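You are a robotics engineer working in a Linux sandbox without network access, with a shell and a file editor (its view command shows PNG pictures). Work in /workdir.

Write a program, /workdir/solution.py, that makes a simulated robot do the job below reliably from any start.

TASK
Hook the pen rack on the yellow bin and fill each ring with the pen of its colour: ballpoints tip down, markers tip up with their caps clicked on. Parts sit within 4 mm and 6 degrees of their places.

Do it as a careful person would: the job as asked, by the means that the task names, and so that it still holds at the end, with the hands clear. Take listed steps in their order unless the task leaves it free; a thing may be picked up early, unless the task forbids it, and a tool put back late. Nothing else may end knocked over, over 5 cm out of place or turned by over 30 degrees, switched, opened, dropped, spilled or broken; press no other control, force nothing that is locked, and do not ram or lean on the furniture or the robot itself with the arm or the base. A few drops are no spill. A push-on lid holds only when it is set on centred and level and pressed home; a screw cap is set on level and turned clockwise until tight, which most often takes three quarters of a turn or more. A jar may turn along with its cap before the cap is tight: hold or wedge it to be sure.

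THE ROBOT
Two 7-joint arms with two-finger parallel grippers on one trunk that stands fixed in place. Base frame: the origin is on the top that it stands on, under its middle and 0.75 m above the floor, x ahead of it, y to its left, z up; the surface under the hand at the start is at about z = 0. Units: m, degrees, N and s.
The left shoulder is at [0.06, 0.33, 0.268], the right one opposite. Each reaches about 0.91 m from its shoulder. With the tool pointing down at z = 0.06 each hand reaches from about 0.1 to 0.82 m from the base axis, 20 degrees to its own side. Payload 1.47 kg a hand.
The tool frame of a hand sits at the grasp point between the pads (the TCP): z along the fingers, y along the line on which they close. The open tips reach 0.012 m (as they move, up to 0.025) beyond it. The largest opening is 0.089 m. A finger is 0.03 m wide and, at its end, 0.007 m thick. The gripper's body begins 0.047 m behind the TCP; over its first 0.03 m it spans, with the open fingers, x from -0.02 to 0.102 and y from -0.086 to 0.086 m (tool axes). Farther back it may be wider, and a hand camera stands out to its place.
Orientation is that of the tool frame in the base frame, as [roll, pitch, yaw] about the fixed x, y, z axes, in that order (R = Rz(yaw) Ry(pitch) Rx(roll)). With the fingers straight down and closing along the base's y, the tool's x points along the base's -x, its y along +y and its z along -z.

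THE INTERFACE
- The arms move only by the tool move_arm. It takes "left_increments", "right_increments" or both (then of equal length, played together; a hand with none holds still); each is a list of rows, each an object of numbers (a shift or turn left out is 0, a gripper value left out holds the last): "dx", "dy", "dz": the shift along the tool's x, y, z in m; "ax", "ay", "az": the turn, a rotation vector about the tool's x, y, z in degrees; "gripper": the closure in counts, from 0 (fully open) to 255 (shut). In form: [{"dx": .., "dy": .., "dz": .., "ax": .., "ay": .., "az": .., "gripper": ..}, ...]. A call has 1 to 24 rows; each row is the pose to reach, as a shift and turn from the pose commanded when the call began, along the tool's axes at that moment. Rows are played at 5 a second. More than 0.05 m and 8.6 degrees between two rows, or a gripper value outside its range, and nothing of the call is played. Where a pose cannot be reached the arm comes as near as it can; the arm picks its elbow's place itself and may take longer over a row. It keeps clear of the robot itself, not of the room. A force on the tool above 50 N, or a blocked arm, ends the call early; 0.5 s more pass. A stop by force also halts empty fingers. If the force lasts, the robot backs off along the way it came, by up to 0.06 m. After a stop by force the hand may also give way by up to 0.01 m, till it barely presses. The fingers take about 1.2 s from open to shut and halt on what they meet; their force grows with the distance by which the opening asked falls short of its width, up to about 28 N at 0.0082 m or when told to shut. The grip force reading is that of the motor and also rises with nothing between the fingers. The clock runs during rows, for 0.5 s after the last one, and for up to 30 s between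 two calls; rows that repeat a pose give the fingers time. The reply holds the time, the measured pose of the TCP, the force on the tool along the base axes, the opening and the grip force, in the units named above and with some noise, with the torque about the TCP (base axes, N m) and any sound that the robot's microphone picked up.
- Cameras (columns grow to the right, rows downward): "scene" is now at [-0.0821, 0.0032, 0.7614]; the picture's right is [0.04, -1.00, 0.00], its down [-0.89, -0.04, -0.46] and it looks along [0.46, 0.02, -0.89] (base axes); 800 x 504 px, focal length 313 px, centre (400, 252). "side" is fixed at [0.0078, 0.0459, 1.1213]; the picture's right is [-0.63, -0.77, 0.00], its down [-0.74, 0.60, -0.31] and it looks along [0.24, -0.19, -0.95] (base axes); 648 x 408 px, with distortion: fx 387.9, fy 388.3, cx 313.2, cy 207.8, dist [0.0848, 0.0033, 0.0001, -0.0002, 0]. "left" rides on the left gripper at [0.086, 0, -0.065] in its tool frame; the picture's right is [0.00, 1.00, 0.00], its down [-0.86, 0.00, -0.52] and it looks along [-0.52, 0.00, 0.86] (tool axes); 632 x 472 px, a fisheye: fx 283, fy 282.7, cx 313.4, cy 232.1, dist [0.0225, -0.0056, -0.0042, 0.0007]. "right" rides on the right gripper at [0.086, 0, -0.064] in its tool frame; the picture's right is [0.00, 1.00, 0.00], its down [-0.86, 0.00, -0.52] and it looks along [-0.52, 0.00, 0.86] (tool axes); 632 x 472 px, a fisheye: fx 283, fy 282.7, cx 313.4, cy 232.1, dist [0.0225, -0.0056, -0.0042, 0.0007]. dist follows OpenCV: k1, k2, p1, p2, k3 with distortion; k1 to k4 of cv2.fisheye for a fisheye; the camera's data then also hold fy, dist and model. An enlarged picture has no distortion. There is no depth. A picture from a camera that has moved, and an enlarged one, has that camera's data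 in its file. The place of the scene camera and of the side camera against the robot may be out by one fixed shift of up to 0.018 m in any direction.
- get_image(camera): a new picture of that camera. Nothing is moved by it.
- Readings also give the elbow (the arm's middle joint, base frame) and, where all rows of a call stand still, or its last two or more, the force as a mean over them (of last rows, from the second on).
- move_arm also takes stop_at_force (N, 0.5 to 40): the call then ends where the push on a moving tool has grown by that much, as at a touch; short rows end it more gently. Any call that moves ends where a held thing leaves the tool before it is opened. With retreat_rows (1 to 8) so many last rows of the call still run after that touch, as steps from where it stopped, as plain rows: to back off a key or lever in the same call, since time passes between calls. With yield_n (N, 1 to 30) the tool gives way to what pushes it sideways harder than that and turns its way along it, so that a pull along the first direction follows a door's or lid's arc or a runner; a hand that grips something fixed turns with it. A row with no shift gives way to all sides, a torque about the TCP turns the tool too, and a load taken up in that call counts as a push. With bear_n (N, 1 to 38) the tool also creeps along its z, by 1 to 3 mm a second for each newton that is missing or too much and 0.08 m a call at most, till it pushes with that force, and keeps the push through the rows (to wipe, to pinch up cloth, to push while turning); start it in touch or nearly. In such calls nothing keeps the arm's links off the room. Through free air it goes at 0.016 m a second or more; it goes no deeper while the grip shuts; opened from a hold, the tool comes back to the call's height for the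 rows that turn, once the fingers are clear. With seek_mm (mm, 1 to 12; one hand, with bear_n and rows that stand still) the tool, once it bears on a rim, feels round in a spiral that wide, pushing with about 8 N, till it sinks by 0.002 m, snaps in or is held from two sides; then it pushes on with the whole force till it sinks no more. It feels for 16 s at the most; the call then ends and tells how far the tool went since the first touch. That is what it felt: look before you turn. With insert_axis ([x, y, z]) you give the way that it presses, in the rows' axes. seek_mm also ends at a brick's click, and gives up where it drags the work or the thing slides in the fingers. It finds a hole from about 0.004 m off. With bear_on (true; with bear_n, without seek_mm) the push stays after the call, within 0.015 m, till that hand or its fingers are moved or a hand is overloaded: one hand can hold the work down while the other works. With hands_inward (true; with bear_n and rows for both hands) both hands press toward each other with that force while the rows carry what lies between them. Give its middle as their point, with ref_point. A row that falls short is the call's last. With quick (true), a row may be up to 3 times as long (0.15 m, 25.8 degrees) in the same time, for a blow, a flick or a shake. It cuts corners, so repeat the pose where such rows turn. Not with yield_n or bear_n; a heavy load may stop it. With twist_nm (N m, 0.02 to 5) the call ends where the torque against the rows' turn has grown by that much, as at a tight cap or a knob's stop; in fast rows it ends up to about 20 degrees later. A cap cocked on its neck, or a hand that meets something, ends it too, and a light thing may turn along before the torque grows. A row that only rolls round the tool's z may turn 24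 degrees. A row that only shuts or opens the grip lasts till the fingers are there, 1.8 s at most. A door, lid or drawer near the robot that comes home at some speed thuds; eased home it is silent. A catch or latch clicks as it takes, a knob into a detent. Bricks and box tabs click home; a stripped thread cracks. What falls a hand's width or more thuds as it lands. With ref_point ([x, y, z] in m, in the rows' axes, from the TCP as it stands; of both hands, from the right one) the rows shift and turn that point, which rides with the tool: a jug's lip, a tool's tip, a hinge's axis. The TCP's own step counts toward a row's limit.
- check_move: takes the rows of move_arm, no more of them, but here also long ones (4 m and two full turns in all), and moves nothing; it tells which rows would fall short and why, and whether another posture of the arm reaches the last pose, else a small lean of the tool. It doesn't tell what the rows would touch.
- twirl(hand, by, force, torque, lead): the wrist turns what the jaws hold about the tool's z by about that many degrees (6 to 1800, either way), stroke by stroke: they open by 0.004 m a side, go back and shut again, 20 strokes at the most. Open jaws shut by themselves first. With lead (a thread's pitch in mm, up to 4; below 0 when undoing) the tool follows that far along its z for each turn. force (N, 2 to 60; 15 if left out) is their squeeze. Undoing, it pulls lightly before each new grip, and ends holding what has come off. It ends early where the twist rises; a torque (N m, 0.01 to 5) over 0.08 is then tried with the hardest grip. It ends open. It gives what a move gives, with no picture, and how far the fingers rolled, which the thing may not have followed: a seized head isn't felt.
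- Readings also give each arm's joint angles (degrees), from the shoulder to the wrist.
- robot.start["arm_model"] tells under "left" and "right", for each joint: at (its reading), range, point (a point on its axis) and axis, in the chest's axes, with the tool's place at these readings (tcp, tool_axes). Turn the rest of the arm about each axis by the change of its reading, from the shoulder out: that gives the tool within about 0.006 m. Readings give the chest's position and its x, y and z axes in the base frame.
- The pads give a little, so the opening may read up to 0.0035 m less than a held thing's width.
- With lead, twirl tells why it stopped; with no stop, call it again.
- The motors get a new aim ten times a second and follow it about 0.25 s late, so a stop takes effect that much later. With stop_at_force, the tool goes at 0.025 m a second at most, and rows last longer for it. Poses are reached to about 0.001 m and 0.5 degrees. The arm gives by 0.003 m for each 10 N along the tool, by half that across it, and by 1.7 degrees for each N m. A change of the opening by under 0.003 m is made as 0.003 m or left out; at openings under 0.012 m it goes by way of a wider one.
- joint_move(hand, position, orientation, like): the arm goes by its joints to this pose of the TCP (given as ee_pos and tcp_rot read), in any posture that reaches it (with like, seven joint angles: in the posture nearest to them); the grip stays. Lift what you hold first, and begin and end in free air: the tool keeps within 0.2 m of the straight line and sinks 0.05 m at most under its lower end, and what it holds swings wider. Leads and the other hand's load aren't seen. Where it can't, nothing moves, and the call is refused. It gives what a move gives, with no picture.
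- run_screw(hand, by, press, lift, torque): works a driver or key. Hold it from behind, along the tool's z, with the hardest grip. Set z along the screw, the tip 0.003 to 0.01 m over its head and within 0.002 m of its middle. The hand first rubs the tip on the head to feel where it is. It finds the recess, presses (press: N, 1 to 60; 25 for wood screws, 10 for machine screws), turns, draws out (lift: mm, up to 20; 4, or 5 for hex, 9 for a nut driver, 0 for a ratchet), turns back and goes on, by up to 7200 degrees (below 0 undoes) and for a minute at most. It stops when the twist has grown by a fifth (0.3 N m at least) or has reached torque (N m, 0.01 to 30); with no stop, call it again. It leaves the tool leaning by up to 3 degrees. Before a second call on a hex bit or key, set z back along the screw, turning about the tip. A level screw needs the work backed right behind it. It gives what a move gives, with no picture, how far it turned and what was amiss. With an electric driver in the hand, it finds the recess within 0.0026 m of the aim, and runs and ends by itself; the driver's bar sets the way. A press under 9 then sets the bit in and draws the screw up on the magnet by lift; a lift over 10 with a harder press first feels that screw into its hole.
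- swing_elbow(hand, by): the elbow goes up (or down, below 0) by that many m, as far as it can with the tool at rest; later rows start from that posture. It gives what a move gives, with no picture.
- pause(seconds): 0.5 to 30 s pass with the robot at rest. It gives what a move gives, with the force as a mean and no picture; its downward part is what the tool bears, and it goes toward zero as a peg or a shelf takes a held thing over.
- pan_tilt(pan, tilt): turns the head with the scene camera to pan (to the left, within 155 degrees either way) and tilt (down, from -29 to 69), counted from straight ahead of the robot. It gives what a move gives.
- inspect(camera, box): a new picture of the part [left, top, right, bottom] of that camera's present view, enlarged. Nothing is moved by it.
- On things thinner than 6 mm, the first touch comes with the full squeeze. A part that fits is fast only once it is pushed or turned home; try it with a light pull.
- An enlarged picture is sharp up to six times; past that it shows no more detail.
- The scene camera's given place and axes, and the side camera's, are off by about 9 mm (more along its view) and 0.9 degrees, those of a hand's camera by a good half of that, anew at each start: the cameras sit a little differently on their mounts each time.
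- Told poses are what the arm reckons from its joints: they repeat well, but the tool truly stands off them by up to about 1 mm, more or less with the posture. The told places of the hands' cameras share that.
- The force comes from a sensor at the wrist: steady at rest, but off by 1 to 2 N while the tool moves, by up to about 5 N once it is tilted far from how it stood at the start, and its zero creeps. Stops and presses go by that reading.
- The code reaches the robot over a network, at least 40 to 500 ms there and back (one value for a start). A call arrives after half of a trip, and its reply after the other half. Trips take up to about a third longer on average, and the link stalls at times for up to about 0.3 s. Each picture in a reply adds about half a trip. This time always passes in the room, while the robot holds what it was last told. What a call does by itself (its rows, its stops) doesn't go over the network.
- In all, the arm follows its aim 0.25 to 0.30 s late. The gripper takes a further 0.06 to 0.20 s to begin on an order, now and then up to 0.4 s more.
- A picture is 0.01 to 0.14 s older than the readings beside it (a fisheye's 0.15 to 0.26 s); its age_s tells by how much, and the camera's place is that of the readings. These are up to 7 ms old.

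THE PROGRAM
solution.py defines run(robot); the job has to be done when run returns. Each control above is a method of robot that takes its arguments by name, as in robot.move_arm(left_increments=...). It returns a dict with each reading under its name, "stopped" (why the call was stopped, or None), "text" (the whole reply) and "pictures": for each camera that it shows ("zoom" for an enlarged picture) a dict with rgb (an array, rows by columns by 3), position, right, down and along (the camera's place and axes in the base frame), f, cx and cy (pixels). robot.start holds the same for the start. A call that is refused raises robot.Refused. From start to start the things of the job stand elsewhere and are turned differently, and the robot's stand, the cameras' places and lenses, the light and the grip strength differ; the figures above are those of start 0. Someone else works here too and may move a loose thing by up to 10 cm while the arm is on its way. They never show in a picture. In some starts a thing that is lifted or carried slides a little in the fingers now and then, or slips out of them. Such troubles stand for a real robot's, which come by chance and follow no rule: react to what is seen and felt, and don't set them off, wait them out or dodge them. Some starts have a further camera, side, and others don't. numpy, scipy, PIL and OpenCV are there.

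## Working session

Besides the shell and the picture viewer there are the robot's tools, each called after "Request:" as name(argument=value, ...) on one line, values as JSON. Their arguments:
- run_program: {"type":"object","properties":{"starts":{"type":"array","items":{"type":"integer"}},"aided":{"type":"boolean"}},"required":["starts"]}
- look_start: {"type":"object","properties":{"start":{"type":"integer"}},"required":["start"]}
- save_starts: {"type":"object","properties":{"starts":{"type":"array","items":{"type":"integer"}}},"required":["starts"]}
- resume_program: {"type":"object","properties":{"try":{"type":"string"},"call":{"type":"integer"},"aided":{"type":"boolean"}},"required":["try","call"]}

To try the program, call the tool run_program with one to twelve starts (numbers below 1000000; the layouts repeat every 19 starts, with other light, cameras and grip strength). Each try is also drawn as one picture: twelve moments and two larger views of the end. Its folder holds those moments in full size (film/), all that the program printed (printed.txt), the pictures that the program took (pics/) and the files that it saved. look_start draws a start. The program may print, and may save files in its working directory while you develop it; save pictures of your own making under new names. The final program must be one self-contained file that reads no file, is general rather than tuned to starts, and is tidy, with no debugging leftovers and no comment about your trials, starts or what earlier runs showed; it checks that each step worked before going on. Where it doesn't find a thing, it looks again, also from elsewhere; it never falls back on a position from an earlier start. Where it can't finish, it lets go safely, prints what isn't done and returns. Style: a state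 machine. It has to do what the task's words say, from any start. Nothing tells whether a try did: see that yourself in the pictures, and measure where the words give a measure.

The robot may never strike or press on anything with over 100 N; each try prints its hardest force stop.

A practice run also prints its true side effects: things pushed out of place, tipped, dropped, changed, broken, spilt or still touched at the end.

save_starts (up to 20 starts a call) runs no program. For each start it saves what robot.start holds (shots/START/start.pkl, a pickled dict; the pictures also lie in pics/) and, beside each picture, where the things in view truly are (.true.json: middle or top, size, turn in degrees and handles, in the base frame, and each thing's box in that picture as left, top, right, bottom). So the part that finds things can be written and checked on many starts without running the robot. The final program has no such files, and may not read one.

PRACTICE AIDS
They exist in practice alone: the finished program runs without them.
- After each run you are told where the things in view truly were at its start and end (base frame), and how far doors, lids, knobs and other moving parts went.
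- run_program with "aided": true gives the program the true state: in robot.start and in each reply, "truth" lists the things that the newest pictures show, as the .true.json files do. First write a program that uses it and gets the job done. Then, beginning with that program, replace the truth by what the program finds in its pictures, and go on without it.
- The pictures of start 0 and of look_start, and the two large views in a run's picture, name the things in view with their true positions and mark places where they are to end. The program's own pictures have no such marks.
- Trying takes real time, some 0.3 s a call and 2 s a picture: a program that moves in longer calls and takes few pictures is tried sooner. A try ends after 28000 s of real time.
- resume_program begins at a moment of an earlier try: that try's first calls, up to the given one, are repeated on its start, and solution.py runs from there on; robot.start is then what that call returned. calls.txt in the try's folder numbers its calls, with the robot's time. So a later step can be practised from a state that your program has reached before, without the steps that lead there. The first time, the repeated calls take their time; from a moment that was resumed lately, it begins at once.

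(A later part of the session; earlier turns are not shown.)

```bash
cd /workdir; cat src/i_job.py
```

```text
# ---------------------------------------------------------------- the job

SURE = 0.65
LEAST_OUTLINE = {"rack": 0.7, "marker": 0.68, "ballpoint": 0.57, "cap": 0.8}
MOST_SETBACKS = 7
MOST_LOOKS = 9
HAND_CHANGE_COST = 0.5
SET_DOWN_COST = 12
FAILURE_COST = 5
PRESS_FORCE = 32
MOST_NUDGE = 0.038
SLIDES = (0.0005, 0.0025, 0.006)
AIM_OUT = 0.0004
PROBES = 0.0013 * np.array([(0, 0), (1, 0), (-1, 0), (2, 0), (0, -1), (0, 1), (-2, 0)])


class Job:
    """The state machine. Each state is a method that does one step, checks it and returns the next state."""

    def __init__(self, robot):
        self.body = Body(robot)
        self.planner, self.eyes = Planner(self.body), Eyes(self.body)
        self.things = make_things()
        self.table = Table(self.things)
        self.todo, self.undone = [name for name in self.things if name != "bin"], []
        self.bin = self.rack = self.focus = self.overview = None
        self.tall = NO_BALLS  # what stands high on the table, apart from the job's things
        self.placed = {}  # poses in the rack's frame
        self.waited = set()  # things that have been put off
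        self.vacated = {}  # where things lay
        self.nudged = np.zeros(3)  # how far the bin has been slid
        self.away = set(HANDS)  # the arms that are not parked
        # The present step: who takes what, from where, how it is held (in the tool's frame) and from which side it goes home.
        self.hand = self.thing = self.sighting = self.rest = self.grip = self.held = self.azimuth = None
        self.setbacks = self.looks = 0
        self.attempt, self.failures = None, Counter()  # a hand with its kind of grip or its side, and how often each has failed

    def run(self, state):
        while state:
            try:
                trace("STATE", self, state)
                state = state()
            except Trouble as trouble:
                self.setbacks += 1
                self.failures[self.attempt] += 1
                print(f"{self.thing.name if self.thing else 'survey'}: {trouble}")
                state = self.recover if self.setbacks < 2 * MOST_SETBACKS else self.report

    # ------------------------------------------------------------ what is where

    def furnish(self):
        """Tell the planner what stands in the way."""
        places = {name: self.rack @ place for name, place in self.placed.items()}
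        if self.bin is not None:
            places["bin"] = self.bin
        for name in self.todo[1:]:
            sighting = self.table.best(name, SURE)
            if sighting and (self.rest is None or not lies_on(self.table.middle(name, sighting), self.thing, self.rest, 0.015)):
                places[name] = sighting.pose
        self.planner.solids = [solid for name, place in places.items() for solid in solids_of(self.things[name], place)]
        self.planner.load = NO_BALLS if self.held is None else carry_balls(self.held, self.thing.balls)

    def showing(self, picture, name=None):
        """The picture, knowing which other things may hide this one."""
        places = {other: self.rack @ place for other, place in self.placed.items()}
        if self.held is not None:
            places[self.thing.name] = self.held_pose()
        return picture.behind(np.vstack([self.tall] + [carry_balls(place, self.things[other].balls) for other, place in places.items() if other != name]))

    def note(self, picture):
        """Search a picture for the things still to do, knowing what hides the table. Gives the new sightings."""
        screens = solids_of(self.things["bin"], self.bin)
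        rack = "rack" in self.todo and self.thing is not self.things["rack"] and self.table.best("rack", SURE)
        if rack:
            screens += solids_of(self.things["rack"], rack.pose)
        return self.table.note(self.showing(picture).behind(boxes=screens), self.todo[bool(rack):])

    def look_around(self):
        """Look down on the part of the table that most needs it."""
        spot = self.table.next_to_see(self.focus)
        trace("look at", spot)
        picture = self.look_down_on(spot, 0.33)
        if picture:
            self.note(picture)

    def find_bin(self, pictures):
        """Search the pictures for the bin; its outline tells its front from its back. Gives whether it is there."""
        thing = self.things["bin"]
        sightings = sorted((sighting for picture in pictures for sighting in PaintMap(picture).search(thing)), key=lambda sighting: -sighting.worth)
        fits = [fit(pictures, thing.outline, sighting.pose @ level_pose(0, 0, 0, yaw), (0.02, 0.02, 0, 0, 0, 6), 0.04, sharpness=0.0006)
                for sighting in sightings[:3] for yaw in (0, 180)]
        place, found = max(fits, key=lambda result: result[1], default=(None, 0))
        trace("bin", place, found)
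        if found > 0.8:
            self.bin = place
        return found > 0.8

    def find_home(self, picture):
        """Search a picture for the bin, or for the rack once that is on it; gives whether it is there."""
        picture = self.showing(picture, "rack")
        if "rack" not in self.placed:
            return self.find_bin([picture])
        return any(sighting.pose[2, 3] > 0.1 and self.fit_rack(picture, sighting.pose, 0.008) for sighting in PaintMap(picture).search(self.things["rack"]))

    def fit_bin(self, picture):
        """Measure where the bin stands; gives whether it was about where it had been."""
        place, found = fit([picture], self.things["bin"].outline, self.bin, (0.01, 0.01, 0, 0, 0, 3), 0.02, sharpness=0.0005)
        trace("bin", place, found)
        if found > 0.75:
            self.bin, self.rack = place, place @ Rack.seat
        return found > 0.75

    def fit_rack(self, picture, guess, doubt):
        """Measure where the rack hangs; gives whether it was about where it was guessed to be."""
        rack, picture = self.things["rack"], self.showing(picture, "rack").behind(carry_balls(guess, Rack.tab))
        place, found = fit([picture], rack.outline, guess, (doubt, doubt, 0, 0, 0, 400 * doubt), 2 * doubt)
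        share = paint_share(picture, place, sum(rack.rings.values(), []))
        trace("rack", place, found, share)
        if found < 0.35 or share < 0.25 or found + share < 0.85:
            return False
        self.rack, self.bin = place, place @ inverse(Rack.seat)
        return True

    def see_bin(self, picture):
        """Measure where the bin stands, by the rack on it if that can be; gives whether it was about where it had been."""
        return "rack" in self.placed and self.fit_rack(picture, self.rack, 0.008) or self.fit_bin(self.showing(picture, "bin"))

    def fit_hold(self, picture):
        """Measure how the thing lies in the fingers, allowing for a larger slide only where that fits better.
        Gives whether the hold has changed much."""
        self.check_hold()
        picture, guess = self.showing(picture, self.thing.name), self.held_pose()
        pads = inverse(self.held) @ pose([0, 0, 0.018])
        fits = [fit([picture], self.thing.outline, guess, (slide, 0.0005, slide, 0.4, 1200 * slide, 0.4), 3 * slide, pads) for slide in SLIDES]
        place, found = fits[np.argmax([found - 0.05 * rank for rank, (_, found) in enumerate(fits)])]
        trace("hold", inverse(guess @ pads) @ place @ pads, [found for _, found in fits])
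        if found < 0.5:
            return False
        self.held = inverse(self.body.pose(self.hand)) @ place
        return np.any(np.greater(gap(guess @ pads, place @ pads), (0.005, 5)))

    def fit_marker(self, picture):
        """Measure how the marker that the cap belongs on stands in its ring; gives whether it was seen."""
        marker = self.things[self.thing.name.split()[0]]
        place, found = fit([self.showing(picture, marker.name)], marker.outline, self.marker(), (0, 0.0007, 0.0007, 0, 2, 2), 0.008, IN_RING)
        trace("marker", place, found, carry(place, (0.136, 0, 0)))
        if found > 0.5:
            self.placed[marker.name] = inverse(self.rack) @ place
        return found > 0.5

    def fit_rest(self, picture, guess):
        """How the thing rests, and how well that fits. Where its paints look alike both ways round, the outline decides.
        Its shadow or a gleam on it may pass for its edge, so the fine fit begins from either side too."""
        middle, upright = carry(guess, self.thing.middle), is_upright(guess)
        yaws = (0, 180) if self.thing.alike_ends and not upright else (0,)
        pivot, spin = pose(self.thing.middle, guess[:3, :3].T if upright else np.eye(3)), 0 if upright else 3
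        starts = []
        for yaw in yaws:
            turned = level_pose(*middle, yaw) @ pose(-middle) @ guess
            rough, _ = fit([picture], self.thing.outline, turned, (0.008, 0.004, 0, 0, 0, spin), 0.016, pivot)
            starts += [turned] + [rough @ pose([0, aside, 0]) for aside in (0, 0.005, -0.005)]
        fits = [fit([picture], self.thing.outline, start, (0.003, 0.003, 0, 0, 0, spin), 0.005, pivot) for start in starts]
        trace("rest", max(fits, key=lambda result: result[1])[0], [found for _, found in fits])
        return max(fits, key=lambda result: result[1])

    def recognise(self, picture):
        """See from close by whether the sighting is the thing, and measure how that rests. Otherwise doubt the sighting."""
        name, middle, found = self.thing.name, self.table.middle(self.thing.name, self.sighting), 0
        near = [sighting for sighting in self.note(picture)[name]
                if np.linalg.norm(self.table.middle(name, sighting) - middle) < 0.04 and sighting.match > 0.5]
        if near:
            picture = self.showing(self.eyes.look(self.hand, np.vstack([carry(sighting.pose, self.thing.surround) for sighting in near])))
            self.rest, found = max((self.fit_rest(picture, sighting.pose) for sighting in near), key=lambda result: result[1])
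        lack = LEAST_OUTLINE[self.thing.sort] - 0.04 * min(2, len(self.table.doubts(name, self.sighting))) - found
        trace("match", [sighting.match for sighting in near], lack)
        if lack <= 0:
            self.table.confirm(self.thing, self.rest)
            self.furnish()
            return True
        self.table.doubt(name, self.sighting, 0.7 if lack < 0.12 else 0.35)
        if self.sighting.worth > SURE and not near:
            self.focus = middle
            self.table.unsee(middle)
        return False

    def fellows(self):
        """The other things of the present one's sort that are still to do."""
        return [name for name in self.todo if name != self.thing.name and self.things[name].sort == self.thing.sort]

    def may_wait(self):
        return self.thing.name not in self.waited and bool(self.fellows())

    def check_hold(self):
        if abs(self.body.opening(self.hand) - self.thing.width + 0.001) > 0.003:
            raise Trouble("it is not in the fingers")

    def held_pose(self):
        return self.body.pose(self.hand) @ self.held

    def home(self):
        """Where the present thing belongs."""
        if self.thing.name == "rack":
            return self.bin @ Rack.seat
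        if self.thing.sort == "cap":
            return self.marker() @ pose([CAP_SEAT, 0, 0])
        return standing(self.hole() - UP * Rack.depth, self.azimuth)

    def hole(self):
        return carry(self.rack, Rack.holes[self.thing.name])

    def marker(self):
        return self.rack @ self.placed[self.thing.name.split()[0]]

    # ------------------------------------------------------------ planning

    def path_home(self, azimuth, held):
        if self.thing.name == "rack":
            return hook_path(self.home(), held)
        return cap_path(self.marker(), azimuth, held) if self.thing.sort == "cap" else ring_path(self.hole(), azimuth, held)

    def deliveries(self, hand, held):
        """Plans to take the thing home if it is held so; each one's choice is its azimuth."""
        roll = math.degrees(math.atan2(held[1, 2], held[1, 1]))
        azimuths = [0] if self.thing.name == "rack" else bearing(self.rack[:3, 0]) - roll + np.arange(0, 360, 15)
        paths = [self.path_home(azimuth, held) for azimuth in azimuths]
        roomy = np.flatnonzero(self.planner.room_for([path[:-2] for path in paths], carry_balls(held, self.thing.balls)) > 0)
        paths = [paths[index] + way_out(paths[index][-1], self.thing) for index in roomy]
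        plans = self.planner.plans(hand, paths, gripper_balls(self.thing.width + OPEN_BARELY)) if paths else []
        plans = [plan._replace(choice=azimuths[roomy[plan.choice]]) for plan in plans]
        return sorted((plan._replace(cost=plan.cost + self.failures[self.side(hand, plan.choice)]) for plan in plans), key=lambda plan: plan.cost)

    def side(self, hand, azimuth):
        return hand, "side", round(azimuth / 15) % 24

    def margin(self):
        """The room that the hand has to leave as it takes a thing: more once something has gone wrong."""
        return 0.003 + 0.001 * min(self.setbacks, 3)

    def transfers(self, rests):
        """Plans to take the thing from one of these rests toward its home, the easiest first; each one's choice is a rest and a grip."""
        transfers = []
        for grips in grips_for(self.thing, rests[0]):
            options = list(itertools.product(rests, grips))
            for hand in HANDS:
                onward = dict.fromkeys(DETOURS, SET_DOWN_COST)
                for plan in self.planner.plans(hand, [grip_path(*option) for option in options], grip_balls(grips[0], self.margin())):
                    rest, grip = options[plan.choice]
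                    if grip.kind not in onward:
                        onward[grip.kind] = min((way.cost for way in self.deliveries(hand, inverse(grip.tool))), default=SET_DOWN_COST)
                    extra = grip.cost + onward[grip.kind] + HAND_CHANGE_COST * (hand != self.hand) + FAILURE_COST * self.failures[hand, grip.kind]
                    transfers.append(plan._replace(cost=plan.cost + extra, choice=(rest, grip)))
            if any(self.failures[plan.hand, plan.choice[1].kind] < 2 for plan in transfers):
                break
        return sorted(transfers, key=lambda plan: plan.cost)

    def nudge_needed(self):
        """The shift that takes the bin away from a thing close beside it, if there is any leeway left for that."""
        x, y, _ = carry(inverse(self.bin) @ self.rest, self.thing.middle)
        beyond = np.abs([x, y]) - Bin.half
        away = -np.sign((x, y)[beyond.argmax()]) * self.bin[:3, beyond.argmax()]
        shift = MOST_NUDGE * away - self.nudged
        return shift if -0.01 < beyond.max() < 0.07 and shift @ away > 0.01 and self.setbacks < MOST_SETBACKS else None

    def resume(self):
        """The state that goes on from where the present thing is."""
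        return self.bring if self.held is not None else self.check if self.thing.name in self.placed else self.find

    def park(self, hand):
        if hand in self.away:
< truncated lines 272-433 >
...d()
        self.setbacks += 1
        plans = [plan for hand in HANDS for plan in self.planner.plans(hand, wall_paths(self.bin), gripper_balls(WALL_OPENING))]
        choice = self.move(sorted(plans, key=lambda plan: plan.cost))
        if not self.see_bin(self.eyes.look(self.hand)):
            return self.relocate
        above, *_, tool = wall_paths(self.bin)[choice]
        body.go(self.hand, above, opening=WALL_OPENING)
        body.go(self.hand, tool, stride=0.008, stop_at_force=5)
        if not 0.002 < body.set_opening(self.hand, 0) < 0.016:
            raise Trouble("the bin's wall is not in the fingers")
        body.glide(self.hand, shifted(tool, shift), stride=0.004, stop_at_force=8)
        shift = (body.pose(self.hand) - tool)[:3, 3] * [1, 1, 0]
        self.nudged, self.bin, self.rack = self.nudged + shift, shifted(self.bin, shift), shifted(self.rack, shift)
        body.set_opening(self.hand, WALL_OPENING)
        body.go(self.hand, shifted(above, shift), stride=0.02)
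        self.see_bin(self.eyes.look(self.hand))
        return self.find

    def examine(self):
        """Make sure that it is the thing, and settle on a grip."""
        if not self.recognise(self.eyes.look(self.hand)):
            return self.find
        grips = [grip for grips in grips_for(self.thing, self.rest) for grip in grips if grip.kind == self.grip.kind]
        paths = [[self.body.aims[self.hand]] + grip_path(self.rest, grip) for grip in grips]
        plans = self.planner.plans(self.hand, paths, grip_balls(self.grip, self.margin() - 0.001), tries=1) if grips else []
        if not plans or np.linalg.norm(carry(self.rest, self.thing.middle) - self.table.middle(self.thing.name, self.sighting)) > 0.03:
            self.setbacks += 1
            return self.find if self.setbacks < MOST_SETBACKS else self.give_up
        self.grip = grips[min(plans, key=lambda plan: plan.cost + grips[plan.choice].cost).choice]
        trace("grip", self.grip, self.grip.tool)
        return self.grasp

    def grasp(self):
        """Come down gently, feel for the table if the thing is flat on it, and shut the fingers."""
        body, hand = self.body, self.hand
        _, above, _, tool = pick_path(self.rest @ self.grip.tool)
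        body.go(hand, above, opening=self.grip.opening)
        if self.thing.name == "rack" or is_upright(self.rest):
            body.go(hand, tool, stride=0.005, stop_at_force=6)
        else:
            body.go(hand, tool @ pose([0, 0, -0.007]), stride=0.005, stop_at_force=6)
            body.glide(hand, tool @ pose([0, 0, 0.005]), stride=0.002, stop_at_force=3)
            growth = 0 if self.grip.kind == "rake" else fingertip_reach(self.thing.width) - fingertip_reach(self.grip.opening)
            level = body.pose(hand)[2, 3] - tool[2, 3] + TIP_GAP + growth
            trace("touch", level)
            if level > 0.003:
                raise Trouble("the fingers came down on something")
            self.rest, tool = shifted(self.rest, UP * level), shifted(tool, UP * level)
            body.go(hand, tool, rest=1)
        if self.grip.kind == "rake":
            return self.drag
        if body.set_opening(hand, 0) < 0.002:
            self.table.forget(self.thing.name)
            self.table.doubt(self.thing.name, self.sighting, 0.7)
        self.check_hold()
        self.held = in_pads(tool, body.pose(hand), self.rest)
        self.table.vacate(self.thing, self.rest)
        self.placed.pop(self.thing.name, None)
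        return self.lift

    def drag(self):
        """Draw the thing over the table into the open, and leave it there."""
        body, hand = self.body, self.hand
        drawn, above = rake_path(body.aims[hand])
        body.glide(hand, shifted(drawn, UP * 0.0005), stride=0.005, stop_at_force=6)
        self.table.confirm(self.thing, shifted(self.rest, (body.pose(hand)[:3, 3] - (self.rest @ self.grip.tool)[:3, 3]) * [1, 1, 0]))
        body.go(hand, above, stride=0.02)
        self.setbacks += 1
        return self.find

    def lift(self):
        tool = self.body.aims[self.hand]
        self.vacated.setdefault(self.thing.name, self.rest)
        self.body.go(self.hand, pick_path(tool)[0], stride=0.02)
        self.check_hold()
        return self.bring

    def bring(self):
        """Carry the thing to where the camera sees its home."""
        self.furnish()
        plans = [] if self.grip.kind in DETOURS else self.deliveries(self.hand, self.held)
        trace("deliveries", plans[:3])
        try:
            self.azimuth = self.move(plans)
        except NoWay:
            self.failures[self.hand, self.grip.kind] += 3
            self.setbacks += 1
            return self.set_down
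        self.attempt = self.side(self.hand, self.azimuth)
        self.check_hold()
        return self.hook if self.thing.name == "rack" else self.press if self.thing.sort == "cap" else self.insert

    def set_down(self):
        """Lay the thing down where something lay before, if possible so that it can be taken home from there."""
        body, hand = self.body, self.hand
        self.furnish()
        tilt = pose((0, 0, 0), turn("z", -bearing(self.rest[:3, 1]) + 90)) @ pose(UP * self.rest[2, 3], self.rest[:3, :3])
        rests = [level_pose(*carry(place, self.things[name].middle)[:2], 0, bearing(place[:3, 1]) - 90 + yaw) @ pose(-carry(tilt, self.thing.middle) * [1, 1, 0]) @ tilt
                 for name, place in self.vacated.items() if name == self.thing.name or self.things[name].sort != "cap"
                 for yaw in range(0, 360, 45 if name == "rack" else 180)]
        plans = self.planner.plans(hand, [pick_path(rest @ self.grip.tool) for rest in rests], gripper_balls(self.grip.opening))
        if not plans:
            raise Trouble("there is no place to put it down")
        onward = self.transfers([rests[choice] for choice in {plan.choice for plan in plans}])
        plans = [plan._replace(cost=plan.cost + next((way.cost for way in onward if way.choice[0] is rests[plan.choice]), 2 * SET_DOWN_COST)) for plan in plans]
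        rest = rests[self.move(sorted(plans, key=lambda plan: plan.cost))]
        trace("set down", rest, min(plan.cost for plan in plans))
        view, above, _, tool = pick_path(rest @ self.grip.tool)
        body.go(hand, above)
        body.glide(hand, shifted(tool, -UP * 0.004), stride=0.004, stop_at_force=3)
        self.check_hold()
        body.rise(hand, 0.001)
        self.table.confirm(self.thing, rest)
        self.held = None
        body.set_opening(hand, self.grip.opening)
        body.go(hand, view, stride=0.02)
        return self.find if self.setbacks < MOST_SETBACKS else self.give_up

    def relocate(self):
        """The bin is not where it was: look for it, or for the rack on it, from here and then from above on either side."""
        self.setbacks += 1
        if self.find_home(self.eyes.look(self.hand)):
            return self.resume()
        for aside in (0, 0.12, -0.12):
            above = self.bin[:3, 3] + aside * self.bin[:3, 0] + 0.42 * UP
            picture = self.look_from([pose(above + 0.1 * heading(yaw + 180), fingers_down(yaw)) for yaw in range(0, 360, 45)])
            if picture and self.find_home(picture):
                return self.resume()
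        self.undone.append("rack")
        self.setbacks = max(self.setbacks, MOST_SETBACKS)
        raise Trouble("the bin is not to be seen")

    def hook(self):
        """Lower the rack into the bin, draw it against the back wall and let it down over the rim."""
        body, hand = self.body, self.hand
        picture = self.eyes.look(hand)
        self.fit_hold(picture)
        if not self.fit_bin(self.showing(picture, "bin")):
            return self.relocate
        seat = self.feel_in(self.home())
        back = -0.004
        drawn, eased, down = (seat @ pose([along, 0, up]) @ inverse(self.held) for along, up in ((back, 0.012), (back + 0.001, 0.012), (back + 0.001, -0.004)))
        body.go(hand, drawn, stride=0.003, rest=1)
        body.go(hand, eased, rest=1)
        body.glide(hand, down, stride=0.003, stop_at_force=5)
        self.check_hold()
        trace("height", self.held_pose()[2, 3] - seat[2, 3])
        if self.held_pose()[2, 3] - seat[2, 3] > 0.0025:
            raise Trouble("it did not go down on the bin")
        self.rack = seat @ pose([back, 0, 0])
        return self.let_go

    def insert(self):
        """Line the pen up over its ring and lower it to the bottom; where it catches, try again a little aside."""
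        body, hand = self.body, self.hand
        picture = self.look_at_rack(self.held_pose())
        if not self.fit_rack(picture, self.rack, 0.008):
            return self.relocate
        if self.fit_hold(picture):
            self.setbacks += 1
            return self.bring
        for stop in self.path_home(self.azimuth, self.held)[1:4]:
            body.go(hand, stop)
        self.fit_rack(self.eyes.look(hand, self.hole() + circle(np.zeros(3), 0.07, 8)[:, :3]), self.rack, 0.003)
        self.settle(shifted(self.path_home(self.azimuth, self.held)[3], AIM_OUT * heading(self.azimuth) - 0.003 * UP))
        lined_up = body.aims[hand]
        for probe in PROBES:
            aim = shifted(lined_up, turn("z", self.azimuth) @ [*probe, 0])
            if any(probe):
                body.rise(hand, 0.004)
                body.go(hand, shifted(aim, UP * (body.aims[hand] - aim)[2, 3]), rest=1)
            touched = body.glide(hand, shifted(aim, -UP * (Rack.depth + HOVER + 0.003)), stride=0.003, stop_at_force=4)["stopped"]
            self.check_hold()
            depth = self.hole()[2] - self.held_pose()[2, 3]
            trace("depth", probe, self.hole() - self.held_pose()[:3, 3])
            if not touched or depth < -0.01:
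                break
            if depth > 0.7 * Rack.depth:
                return self.let_go
        raise Trouble("it did not go into its ring")

    def press(self):
        """Line the cap up over its marker's nib, and press harder and harder until it snaps on."""
        body, hand = self.body, self.hand
        picture = self.look_at_rack(self.held_pose())
        if not self.fit_rack(picture, self.rack, 0.008):
            return self.relocate
        self.fit_hold(picture)
        self.fit_marker(picture)
        for stop in self.path_home(self.azimuth, self.held)[1:3]:
            body.go(hand, stop)
        picture = self.look_at_rack(self.held_pose())
        rack_seen = self.fit_rack(picture, self.rack, 0.003)
        self.fit_hold(picture)
        if not self.fit_marker(picture) and not rack_seen:
            raise Trouble("its marker is not to be seen")
        self.settle(standing(carry(self.marker(), (NIB_END, 0, 0)) + UP * 0.004, self.azimuth) @ inverse(self.held))
        home, idle = standing(self.home()[:3, 3], self.azimuth) @ inverse(self.held), body.force(hand)[2]
        for beyond in np.arange(0.009, 0.035, 0.003):
            reply = body.glide(hand, shifted(home, -UP * beyond), stride=0.003, stop_at_force=PRESS_FORCE)
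            trace("pressed", self.held_pose()[:3, 3] - self.home()[:3, 3], body.force(hand), reply.get("heard"))
            if reply.get("heard") or body.force(hand)[2] - idle > PRESS_FORCE or self.held_pose()[2, 3] - self.home()[2, 3] > 0.012:
                break
        self.check_hold()
        if not reply.get("heard") and self.held_pose()[2, 3] - self.home()[2, 3] > 0.005:
            raise Trouble("it did not go on its marker")
        body.glide(hand, shifted(home, UP * (body.pose(hand)[2, 3] - home[2, 3])), stride=0.005)
        return self.let_go

    def let_go(self):
        """Open the fingers, where there is room so wide that a leaning ballpoint stays clear of them, and draw them off."""
        body, hand = self.body, self.hand
        body.rise(hand, 0.0005)
        path, opening = [body.aims[hand], *way_out(body.aims[hand], self.thing)], self.thing.width + OPEN_BARELY
        wider = (0.004, 0.002) if self.thing.sort == "ballpoint" else ()
        body.set_opening(hand, opening + next((more for more in wider if self.planner.room_for([path], gripper_balls(opening + more))[0] > 0), 0))
        self.held = None
        self.placed[self.thing.name] = inverse(self.rack) @ (self.rack if self.thing.name == "rack" else self.home())
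        for stop in path[1:]:
            body.go(hand, stop, stride=gap(body.aims[hand], stop)[0] / 2.9)
        return self.check

    def check(self):
        """See that the thing sits where it belongs."""
        name = self.thing.name
        if name == "rack":
            picture = self.eyes.look(self.hand)
            place, found = fit([picture], self.thing.outline, self.rack, (0.005, 0.005, 0.005, 1, 1, 3), 0.01)
            self.fit_bin(self.showing(picture, "bin"))
            self.rack = level_pose(*place[:2, 3], Rack.seat[2, 3], bearing(place[:3, 0]))
        else:
            picture = self.look_at_rack(self.home())
            if not self.fit_rack(picture, self.rack, 0.008):
                return self.relocate
            place, found = fit([self.showing(picture, name)], self.thing.outline, self.home(), (0.002, 0.001, 0.001, 0, 2, 2), 0.006, IN_RING)
        trace("check", inverse(self.home()) @ place, found)
        if found < (0.3 if self.thing.sort == "ballpoint" else 0.5) or gap(self.home(), place)[0] > 0.008:
            raise Trouble("it is not to be seen in its place")
        self.todo.pop(0)
        return self.choose

    def recover(self):
        """Rise clear, and go on from what is in the fingers."""
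        body, hand = self.body, self.hand
        if self.thing is None:
            return self.report if self.setbacks >= 3 else self.finish if not self.todo else self.survey
        if self.held is None or body.opening(hand) < self.thing.width - 0.004:
            self.focus = body.pose(hand)[:3, 3]
            if self.held is not None:
                self.held = None
                self.table.forget(self.thing.name)
                self.looks = 0
            body.set_opening(hand, self.thing.width + OPEN_WIDER)
        if body.pose(hand)[2, 3] < 0.28:
            body.rise(hand, max(0.065, 0.16 - body.pose(hand)[2, 3]), stride=0.015)
        if self.setbacks >= MOST_SETBACKS:
            return self.give_up if self.held is None else self.set_down
        if self.held is not None:
            return self.bring
        self.placed.pop(self.thing.name, None)
        return self.relocate if np.linalg.norm((self.focus - self.bin[:3, 3])[:2]) < 0.2 else self.find

    def give_up(self):
        self.undone.append(self.todo.pop(0))
        return self.choose

    def finish(self):
        self.furnish()
        for hand in HANDS:
            self.park(hand)
        return self.report

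    def report(self):
        left = dict.fromkeys(self.undone + self.todo)
        print(f"Not done: {', '.join(left)}." if left else "The rack is on the bin and all pens are in it.")


def run(robot):
    job = Job(robot)
    job.run(job.survey)
```

```bash
cd /workdir; sed -n 268,436p src/i_job.py
```

```text
        return self.bring if self.held is not None else self.check if self.thing.name in self.placed else self.find

    def park(self, hand):
        if hand in self.away:
            self.planner.travel(self.planner.parked[hand])
            self.away.remove(hand)

    def move(self, plans):
        """Swing the first plan's arm to one of its plans, the other arm being out of the way. Gives that plan's choice."""
        if not plans:
            raise NoWay("no arm can get there")
        hand = plans[0].hand
        self.park(HANDS[hand == "left"])
        self.hand = hand
        self.away.add(hand)
        return self.planner.travel([plan for plan in plans if plan.hand == hand]).choice

    def look_from(self, poses):
        """A picture from whichever of the tool's poses is easiest to reach, if any is. A hand that holds a thing looks itself."""
        self.furnish()
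        hands = HANDS if self.held is None else [self.hand]
        plans = [plan for hand in hands for plan in self.planner.plans(hand, [[tool] for tool in poses], self.planner.carried(hand))]
        try:
            self.move(sorted(plans, key=lambda plan: plan.cost + 2 * HAND_CHANGE_COST * (plan.hand != self.hand)))
        except NoWay:
            return None
        return self.eyes.look(self.hand)

    def look_down_on(self, spot, height):
        return self.look_from([pose(spot + height * UP, fingers_down(yaw, -12)) for yaw in range(0, 360, 45)])

    def look_at_rack(self, place):
        """An enlarged picture of the rack, and of the present thing at this place."""
        return self.eyes.look(self.hand, np.vstack([carry(place, self.thing.surround), carry(self.rack, Rack.surround)]))

    def settle(self, target):
        """Glide to the target, and take up what the held thing's lower end still lacks."""
        self.body.go(self.hand, target, rest=1)
        lack = (target @ self.held)[:3, 3] - self.held_pose()[:3, 3]
        self.body.go(self.hand, shifted(target, lack), rest=1)

    def feel_in(self, seat):
        """Lower the rack between the bin's sides; where it lands on one, the torque tells which. Gives the seat as felt."""
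        body, hand = self.body, self.hand
        self.settle(seat @ pose([0.009, 0, 0.06]) @ inverse(self.held))
        idle = body.moment(hand)
        for step in (0.002, 0.0016, 0.0013, 0.001, 0.001, 0.001):
            if not body.glide(hand, shifted(body.aims[hand], UP * (seat[2, 3] + 0.012 - self.held_pose()[2, 3])), stride=0.005, stop_at_force=5)["stopped"]:
                return seat
            body.rise(hand, -0.002, rest=2)
            aside = -np.sign((body.moment(hand) - idle) @ seat[:3, 0]) * step * seat[:3, 1]
            trace("landed", self.held_pose()[2, 3] - seat[2, 3], body.moment(hand) - idle, aside)
            body.rise(hand, 0.006)
            body.go(hand, shifted(body.aims[hand], aside), rest=1)
            seat = shifted(seat, aside)
        raise Trouble("it did not go into the bin")

    # ------------------------------------------------------------ states

    def survey(self):
        """Park the arms, and look the table over with the head and then with the nearer hand."""
        head = Picture(self.body.views["scene"])
        self.focus = head.eye - head.frame[:3, 2] * head.eye[2] / head.frame[2, 2]
        for hand, side in zip(HANDS, (1, -1)):
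            shoulder = self.body.chains[hand].shoulder * [1, 1, 0]
            azimuth = side * np.clip(side * bearing(shoulder - self.focus) % 360, 80, 135)
            poses = [[pose(shoulder + 0.36 * heading(azimuth) + 0.42 * UP, fingers_down(azimuth + yaw))] for yaw in (0, 90, 180, 270)]
            self.planner.parked[hand] = self.planner.plans(hand, poses, gripper_balls(FULL_OPENING))[:1]
        hands = sorted(HANDS, key=lambda hand: -np.linalg.norm(self.body.chains[hand].shoulder - self.focus))
        for hand in hands:
            calibrated = self.eyes.calibrate(hand, self.body.robot.start["pictures"][hand])
            self.park(hand)
            if not calibrated:
                self.eyes.calibrate(hand, self.eyes.look(hand).data)
        self.overview = self.eyes.look("scene")
        self.table.note(self.overview, ["bin", "rack"])
        return self.sweep

    def sweep(self):
        """Pass a camera along the near side of the bin, to find the bin and whatever stands tall behind it."""
        sighting = self.table.best("bin", 0.3)
        if sighting:
            self.focus = sighting.pose[:3, 3]
        self.hand = min(HANDS, key=lambda hand: np.linalg.norm(self.body.chains[hand].shoulder - self.focus))
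        out, pictures = bearing(self.focus), []
        for aside in (-0.15, -0.05, 0.05, 0.15):
            picture = self.look_from([pose(self.focus - 0.13 * heading(out) + aside * heading(out + 90) + 0.36 * UP, fingers_down(out + 180, 10))])
            if picture:
                pictures.append(picture)
                self.table.note(picture, ["rack"])
        if not self.find_bin(pictures):
            raise Trouble("the bin is not to be seen")
        rack = self.table.best("rack", 0.4)
        tall = tall_points(pictures, [(self.things["bin"], self.bin)] + ([(self.things["rack"], rack.pose)] if rack else []))
        self.focus = self.planner.seen_around = self.table.centre = self.bin[:3, 3]
        self.planner.avoid(tall)
        self.tall = np.c_[tall, np.full(len(tall), TALL_MARGIN)]
        self.table.unseen[:] = 1
        for picture in [self.overview, *pictures]:
            self.note(picture)
        self.look_around()
        return self.choose

    def choose(self):
        """Turn to the next thing, leaving out those that have nothing to go on."""
        self.thing = self.rest = None
        self.setbacks = self.looks = 0
        self.failures.clear()
        while self.todo and ("rack" in self.undone or self.todo[0].split()[0] in self.undone):
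            self.undone.append(self.todo.pop(0))
        if not self.todo:
            return self.finish
        self.thing, self.focus = self.things[self.todo[0]], self.bin[:3, 3]
        return self.find

    def find(self):
        """Take the best sighting of the thing; without a good one, look from elsewhere and ask for less."""
        self.rest = None
        self.sighting = self.table.best(self.thing.name, SURE - 0.04 * self.looks)
        if self.sighting:
            return self.approach
        if self.looks >= MOST_LOOKS:
            print(f"{self.thing.name}: not found")
            return self.give_up
        self.looks += 1
        self.look_around()
        return self.find

    def approach(self):
        """Bring the hand that suits best over the sighting."""
        self.rest = self.sighting.pose
        self.furnish()
        transfers = self.transfers([self.rest])
        trace("sighting", self.sighting.pose, self.sighting.worth, transfers and (transfers[0].cost, transfers[0].hand, transfers[0].choice[1].kind))
        if self.may_wait() and (not transfers or transfers[0].choice[1].kind in ("rake", "pinch")):
            return self.put_off
        if not transfers:
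            return self.peer
        try:
            _, self.grip = self.move(transfers)
        except NoWay:
            self.table.doubt(self.thing.name, self.sighting, 0.7)
            raise
        self.attempt = self.hand, self.grip.kind
        return self.examine

    def put_off(self):
        """Take the others of its sort first: one of them may lie in the way."""
        self.waited.add(self.thing.name)
        self.todo.insert(len(self.fellows()), self.todo.pop(0))
        return self.choose

    def peer(self):
        """No hand can get at the sighting: see from above whether it is the thing, and if so whether the bin is in its way."""
        picture = self.look_down_on(self.table.middle(self.thing.name, self.sighting), 0.2)
        if not picture:
            self.table.doubt(self.thing.name, self.sighting, 0.35)
        elif self.recognise(picture) and not self.transfers([self.rest]):
            if self.nudge_needed() is None:
                raise Trouble("no hand can get at it")
            return self.nudge
        return self.find

    def nudge(self):
        """There is no room for the hand between the thing and the bin: take the bin by a wall and slide it a little."""
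        body, shift = self.body, self.nudge_needed()
        self.setbacks += 1
        plans = [plan for hand in HANDS for plan in self.planner.plans(hand, wall_paths(self.bin), gripper_balls(WALL_OPENING))]
        choice = self.move(sorted(plans, key=lambda plan: plan.cost))
```

```bash
cd /workdir; cat src/a_head.py src/h_moves.py; cat exp/harness.py; cat dev/sum.sh
```

```text
"""Hook the pen rack on the yellow bin, stand each pen in the ring of its colour and cap the open markers."""
import copy
import itertools
import math
import time
from collections import Counter, namedtuple

import cv2
import numpy as np
from scipy.ndimage import gaussian_filter, gaussian_filter1d
from scipy.sparse.csgraph import dijkstra
from scipy.spatial import cKDTree
from scipy.spatial.transform import Rotation

HANDS = ("left", "right")
UP = np.array([0.0, 0.0, 1.0])


class Trouble(Exception):
    """A step did not work; the state machine decides how to go on."""


class Refusal(Trouble):
    """The robot refused a call, and nothing moved."""


class NoWay(Trouble):
    """An arm could not get to where it was wanted; it rests in free air."""


# ---------------------------------------------------------------- geometry

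def unit(vector):
    return np.asarray(vector, float) / np.linalg.norm(vector)


def heading(degrees):
    return np.array([math.cos(math.radians(degrees)), math.sin(math.radians(degrees)), 0.0])


def bearing(vector):
    return math.degrees(math.atan2(vector[1], vector[0]))


def wrap(degrees):
    return (degrees + 180) % 360 - 180


def turn(axis, degrees):
    return Rotation.from_euler(axis, degrees, degrees=True).as_matrix()


def roll_pitch_yaw(matrix):
    yaw = bearing(matrix[:3, 0])
    rest = turn("z", -yaw) @ matrix[:3, :3]
    return [math.degrees(math.atan2(-rest[1, 2], rest[1, 1])), math.degrees(math.atan2(-rest[2, 0], rest[0, 0])), yaw]


def pose(position, rotation=np.eye(3)):
    matrix = np.eye(4)
    matrix[:3, :3], matrix[:3, 3] = rotation, position
    return matrix


def level_pose(x, y, z, yaw):
    return pose([x, y, z], turn("z", yaw))


def shifted(matrix, shift):
    return pose(matrix[:3, 3] + shift, matrix[:3, :3])


def carry(matrix, points):
    """Points given in the frame `matrix`, in the frame around it."""
    return np.asarray(points) @ matrix[:3, :3].T + matrix[:3, 3]


def carry_balls(matrix, balls):
    return np.c_[carry(matrix, balls[:, :3]), balls[:, 3]]


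def inverse(matrix):
    return pose(-matrix[:3, :3].T @ matrix[:3, 3], matrix[:3, :3].T)


def gap(one, other):
    """Distance and angle between two poses."""
    angle = Rotation.from_matrix(one[:3, :3].T @ other[:3, :3]).magnitude()
    return np.linalg.norm(one[:3, 3] - other[:3, 3]), math.degrees(angle)


def fingers_down(yaw, lean=0.0):
    """Tool axes with the camera side toward `yaw` and the wrist leant that way by `lean`."""
    return turn("z", yaw) @ turn("y", lean) @ np.diag([1.0, -1.0, -1.0])


def standing(point, azimuth):
    """A frame on the point with its x axis up and its z axis toward the azimuth."""
    return pose(point, turn("z", azimuth + 180) @ turn("y", -90))


# ---------------------------------------------------------------- grips, and the paths that they take

# `tool` is the tool's pose in the thing's frame, `opening` the fingers' before they shut. Grips of one `kind` hold the thing alike.
Grip = namedtuple("Grip", "kind tool opening cost")
OPEN_WIDER = 0.014
OPEN_BARELY = 0.006
TIP_GAP = 0.0006
HOVER = 0.008
CAP_SEAT = 0.102
NIB_END = 0.136
IN_RING = pose([0.035, 0, 0])
WALL_OPENING = 0.03
RAKE_OPENING = 0.02
RAKE_LENGTH = 0.045
RAKE_CORNER = pose([0.015, 0, fingertip_reach(RAKE_OPENING)])
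GRIP_PLACES = {"marker": (0.081, 0.022, 0.105), "cap": (0.025,), "ballpoint": (0.067, 0.028)}
DETOURS = ("relay", "rake", "pinch")


def is_upright(place):
    return place[2, 0] > 0.7


def side_grip(thing, place, yaw, lean, roll, opening):
    """Across a thing that lies on the table, the tips just off the table. With no yaw, the camera is toward its upper end."""
    axes = turn("x", roll) @ fingers_down(yaw, lean)
    corner = 0.015 * abs(axes[2, 0]) + (opening / 2 + 0.007) * abs(axes[2, 1])
    depth = (thing.radius - TIP_GAP - corner) / -axes[2, 2]
    return pose([place, 0, 0] + axes[:, 2] * (depth - fingertip_reach(thing.width)), axes)


def rake(thing, side, lean):
    """The fingers set down edge-on beyond a lying thing, with the wrist leaning back over it."""
    aside = thing.radius / math.tan(math.radians(45 - lean / 2)) + 0.0015
    return pose([thing.length / 2, -side * aside, TIP_GAP - thing.radius], fingers_down(90 * side, lean)) @ inverse(RAKE_CORNER)


def grips_for(thing, rest):
    """Sets of grips, the better ones first: those that may take the thing home, those that can only carry it to a
    better place, rakes that draw it out from beside something, and slanted pinches that lift it out from there."""
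    opening = thing.width + OPEN_WIDER
    if thing.name == "rack":
        return [[Grip(yaw, pose([0, 0, 0.035], fingers_down(yaw)), opening, 0) for yaw in (90, -90)]]
    if is_upright(rest):
        pads = inverse(standing((0, 0, 0), 0)) @ pose([0, 0, 0.031])
        return [[Grip(lean, pads @ pose((0, 0, 0), fingers_down(yaw, lean)) @ pose([0, 0, -0.016]), opening, abs(lean) / 8)
                 for lean in leans for yaw in range(0, 360, 15)] for leans in ((0, 12, -12), (24, -24, 36))]
    slim = thing.sort == "ballpoint"
    leans, rolls, slants = ((0, 9, 16), (0, 3, -3), (7, -7, 12, -12)) if slim else ((0, 12, 22), (0, 4, -4, 9, -9), (14, -14, 20, -20))
    places, narrow = GRIP_PLACES[thing.sort], thing.width + OPEN_BARELY
    firm = [Grip(lean, side_grip(thing, places[0], 0, lean, roll, opening), opening, (lean / leans[-1]) ** 2 * 0.6 + abs(roll) / rolls[-2] * 0.7)
            for lean in leans for roll in rolls]
    ways = list(itertools.product(places, (0, 180), (0, leans[1], -leans[1])))
    relays, pinches = ([Grip(kind, side_grip(thing, place, yaw, lean, roll, gape), gape, abs(roll) / slants[0] + abs(lean) / 20 + 10 * abs(place - places[0]))
                        for place, yaw, lean in ways for roll in angles]
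                       for kind, angles, gape in (("relay", (0, *rolls[-2:]), opening), ("pinch", slants, narrow)))
    rakes = [Grip("rake", rake(thing, side, lean), RAKE_OPENING, abs(lean - 21) / 10) for side in (1, -1) for lean in (15, 18, 21, 24, 27)]
    return [firm, relays, rakes, pinches]


def pick_path(tool):
    """From the pose that looks at a thing down to the tool's pose on it."""
    return [tool @ pose([0, 0, -back]) for back in (0.13, 0.06, 0.028, 0)]


def rake_path(tool):
    """Along the table toward the side to which the hand leans, straightening it, and up."""
    yaw = bearing(tool[:3, 0])
    drawn = pose((tool @ RAKE_CORNER)[:3, 3] + RAKE_LENGTH * heading(yaw), fingers_down(yaw, 10)) @ inverse(RAKE_CORNER)
    return [drawn, shifted(drawn, 0.08 * UP)]


def grip_path(rest, grip):
    path = pick_path(rest @ grip.tool)
    if grip.kind != "rake":
        return path
    drawn, above = rake_path(path[-1])
    return [above, *path[1:], drawn, above]


def grip_balls(grip, margin):
    """The hand as it goes in for a grip, with a margin round all but the fingers. A rake may brush what is beside it."""
    balls = gripper_balls(grip.opening)
    balls[:, 3] += np.where(balls[:, 2] < -0.03, margin, -0.003 * (grip.kind == "rake"))
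    return balls


def wall_paths(place):
    """Ways down onto the bin's side walls, ahead of the rack."""
    return [pick_path(place @ pose([along, side * 0.0755, 0.11], fingers_down(0))) for along in (0.045, 0.06) for side in (1, -1)]


def hook_path(seat, held):
    """The tool's poses: over the bin's front, where the camera sees its back, over the seat, and with the rack home."""
    return [seat @ pose(shift) @ inverse(held) for shift in ((0.12, 0, 0.075), (0.009, 0, 0.065), (0, 0, 0))]


def ring_path(hole, azimuth, held):
    """The tool's poses: looking at the rack, on to above the ring, just over it, and with the pen home."""
    stops = ((0.11, 0.04), (0.03, 0.038), (0, 0.036), (0, HOVER), (0, -Rack.depth))
    return [standing(hole + out * heading(azimuth) + up * UP, azimuth) @ inverse(held) for out, up in stops]


def cap_path(marker, azimuth, held):
    """The tool's poses: looking at a standing marker, high over it, just over its nib, and with the cap home."""
    high, low, home = (standing(carry(marker, (place, 0, 0)), azimuth) @ inverse(held) for place in (0.2, 0.15, CAP_SEAT))
    return [shifted(high, high[:3, 2] * [-0.1, -0.1, 0]), high, low, home]


def way_out(tool, thing):
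    """The tool's poses as the open fingers leave a thing that is home. From a ballpoint they dip at first, under its clip."""
    if tool[2, 2] < -0.7:
        return [shifted(tool, UP * up) for up in (0.03, 0.09)]
    stops = ((0.014, -0.0015), (0.026, 0.014), (0.11, 0.06)) if thing.sort == "ballpoint" else ((0.022, 0.014), (0.11, 0.06))
    return [shifted(tool, back * heading(bearing(-tool[:3, 2])) + up * UP) for back, up in stops]


def in_pads(planned, reached, rest):
    """The thing's pose in the tool's frame once the pads have centred it and squared it up."""
    miss = inverse(planned) @ reached
    pitch = Rotation.from_matrix(miss[:3, :3]).as_rotvec(degrees=True)[1]
    return inverse(planned @ pose(miss[:3, 3] * [1, 0, 1], turn("y", pitch))) @ rest


# ================================================================ development harness
import base64, os, pickle, time, traceback, zlib
np.set_printoptions(precision=4, suppress=True, linewidth=200)
DEV = {}


def short(a):
    if isinstance(a, np.ndarray) and a.shape == (4, 4):
        return f"<{np.round(a[:3, 3] * 1000, 1)} rv{np.round(Rotation.from_matrix(a[:3, :3]).as_rotvec(degrees=True), 1)} yaw{bearing(a[:3, 0]):.1f}>"
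    if isinstance(a, (float, np.floating)):
        return f"{a:.4f}"
    if isinstance(a, tuple) and hasattr(a, "_fields"):
        return "(" + " ".join(f"{k}={short(v)}" for k, v in zip(a._fields, a) if k not in ("posture", "tool")) + ")"
    if isinstance(a, list):
        return "[" + " ".join(map(short, a)) + "]"
    return str(a)


def plain(x):
    if isinstance(x, tuple) and hasattr(x, "_fields"):
        return ("NT", type(x).__name__, [plain(v) for v in x])
    if isinstance(x, (Bin, Rack, Round)):
        return ("THING", x.name)
    if isinstance(x, cKDTree):
        return ("TREE", np.array(x.data))
    if isinstance(x, Counter):
        return x
    if isinstance(x, dict):
        return {k: plain(v) for k, v in x.items()}
    if isinstance(x, list):
        return [plain(v) for v in x]
    return x


def rich(x, things):
    if isinstance(x, tuple) and len(x) and isinstance(x[0], str):
        if x[0] == "NT":
            return globals()[x[1]](*[rich(v, things) for v in x[2]])
        if x[0] == "THING":
            return things[x[1]]
        if x[0] == "TREE":
            return cKDTree(x[1])
    if isinstance(x, dict) and not isinstance(x, Counter):
        return {k: rich(v, things) for k, v in x.items()}
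    if isinstance(x, list):
        return [rich(v, things) for v in x]
    return x


SKIP = ("overview", "body", "planner", "eyes", "things", "table", "robot", "chains", "views", "reading", "random")


def snapshot(job):
    return {part: plain({k: v for k, v in vars(o).items() if k not in SKIP}) for part, o in
            (("job", job), ("body", job.body), ("planner", job.planner), ("eyes", job.eyes), ("table", job.table))}


def restore(job, data):
    for part, o in (("job", job), ("body", job.body), ("planner", job.planner), ("eyes", job.eyes), ("table", job.table)):
        vars(o).update(rich(data[part], job.things))


def trace(*a):
    if "robot" not in DEV:
        return
    r = DEV["robot"]
    if a[0] == "STATE":
        job, state = a[1:]
        line = f"--- {r.n} t={job.body.reading['time']:.0f} real={time.time() - DEV['t0']:.0f} {state.__name__} {job.thing.name if job.thing else ''} {job.hand}"
        pickle.dump((r.n, state.__name__, snapshot(job)), DEV["states"])
        DEV["states"].flush()
        if DEV.get("stop") and DEV["stop"](job, state.__name__):
            raise StopIteration
    else:
        line = f"    {r.n} " + " ".join(short(x) for x in a)
    print(line, file=DEV["trace"], flush=True)


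class Logged:
    def __init__(self, robot, start=None, n=0):
        self._r = robot
        self.Refused = robot.Refused
        self.start = start or robot.start
        self.file = open("log.pkl", "wb")
        self.n = n
        self.dump("start", {}, self.start)

    def dump(self, name, args, reply):
        r = dict(reply, n=self.n)
        r["pictures"] = {k: dict(p, rgb=cv2.imencode(".jpg", p["rgb"], [cv2.IMWRITE_JPEG_QUALITY, 97, cv2.IMWRITE_JPEG_SAMPLING_FACTOR, cv2.IMWRITE_JPEG_SAMPLING_FACTOR_444])[1]) for k, p in (reply.get("pictures") or {}).items()}
        pickle.dump((name, args, r), self.file)
        self.file.flush()

    def __getattr__(self, name):
        def call(**args):
            try:
                reply = getattr(self._r, name)(**args)
            except self.Refused as e:
                self.n += 1
                self.dump(name, args, {"refused": str(e)})
                raise
            self.n += 1
            self.dump(name, args, reply)
            if reply.get("stopped"):
                trace("stopped", reply["stopped"])
            return reply
        return call


_print = print


def print(*a, **k):
    _print(*a, **k)
    if "file" not in k and "trace" in DEV:
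        _print("!!!", *a, file=DEV["trace"], flush=True)


def run(robot):
    DEV.update(trace=open("trace.txt", "w"), states=open("states.pkl", "wb"), t0=time.time(), stop=STOP)
    if RESUME:
        n, name, data, start = pickle.loads(zlib.decompress(base64.b85decode(RESUME)))
        start["pictures"] = {k: dict(p, rgb=np.zeros(p["rgb"], np.uint8)) for k, p in start["pictures"].items()}
        logged = DEV["robot"] = Logged(robot, start, n)
        job = Job(logged)
        restore(job, data)
        job.body.reading = robot.start if "left_ee_pos" in robot.start else logged.pause(seconds=0.5)
        first = getattr(job, FIRST or name)
    else:
        job = Job(DEV.setdefault("robot", Logged(robot)))
        first = job.survey
    try:
        EXPERIMENT(job) if EXPERIMENT else job.run(first)
    except StopIteration:
        pass
    except Exception:
        print(traceback.format_exc())
    print(f"sim {job.body.reading['time']:.0f} s, real {time.time() - DEV['t0']:.0f} s, calls {DEV['robot'].n}")
#!/bin/bash
# states per thing, with the unusual lines
for r in "$@"; do echo "== $r"; awk '
$1=="---"{ if($5=="choose"){printf "\n"} else if($5=="find"&&last=="choose"){printf "%s %s[%s]:", $6,($7=="cap"?"cap":""),$2} else if($5!~/^(grasp|lift|let_go|check|bring|approach)$/){printf " %s", $5}; last=$5 }
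$1=="!!!"&&$2!="sim"{ $1=""; printf " <<%s>>", $0 }
$2=="depth"{ printf " d=%s", $NF }
$2=="route"&&$3<0.02{ printf " NARROW" }
$2=="refused"{ printf " REFUSED" }
$2=="landed"{ printf " landed" }
$2=="look"{ printf " look" }
END{printf "\n"}' runs/$r/trace.txt; done
```

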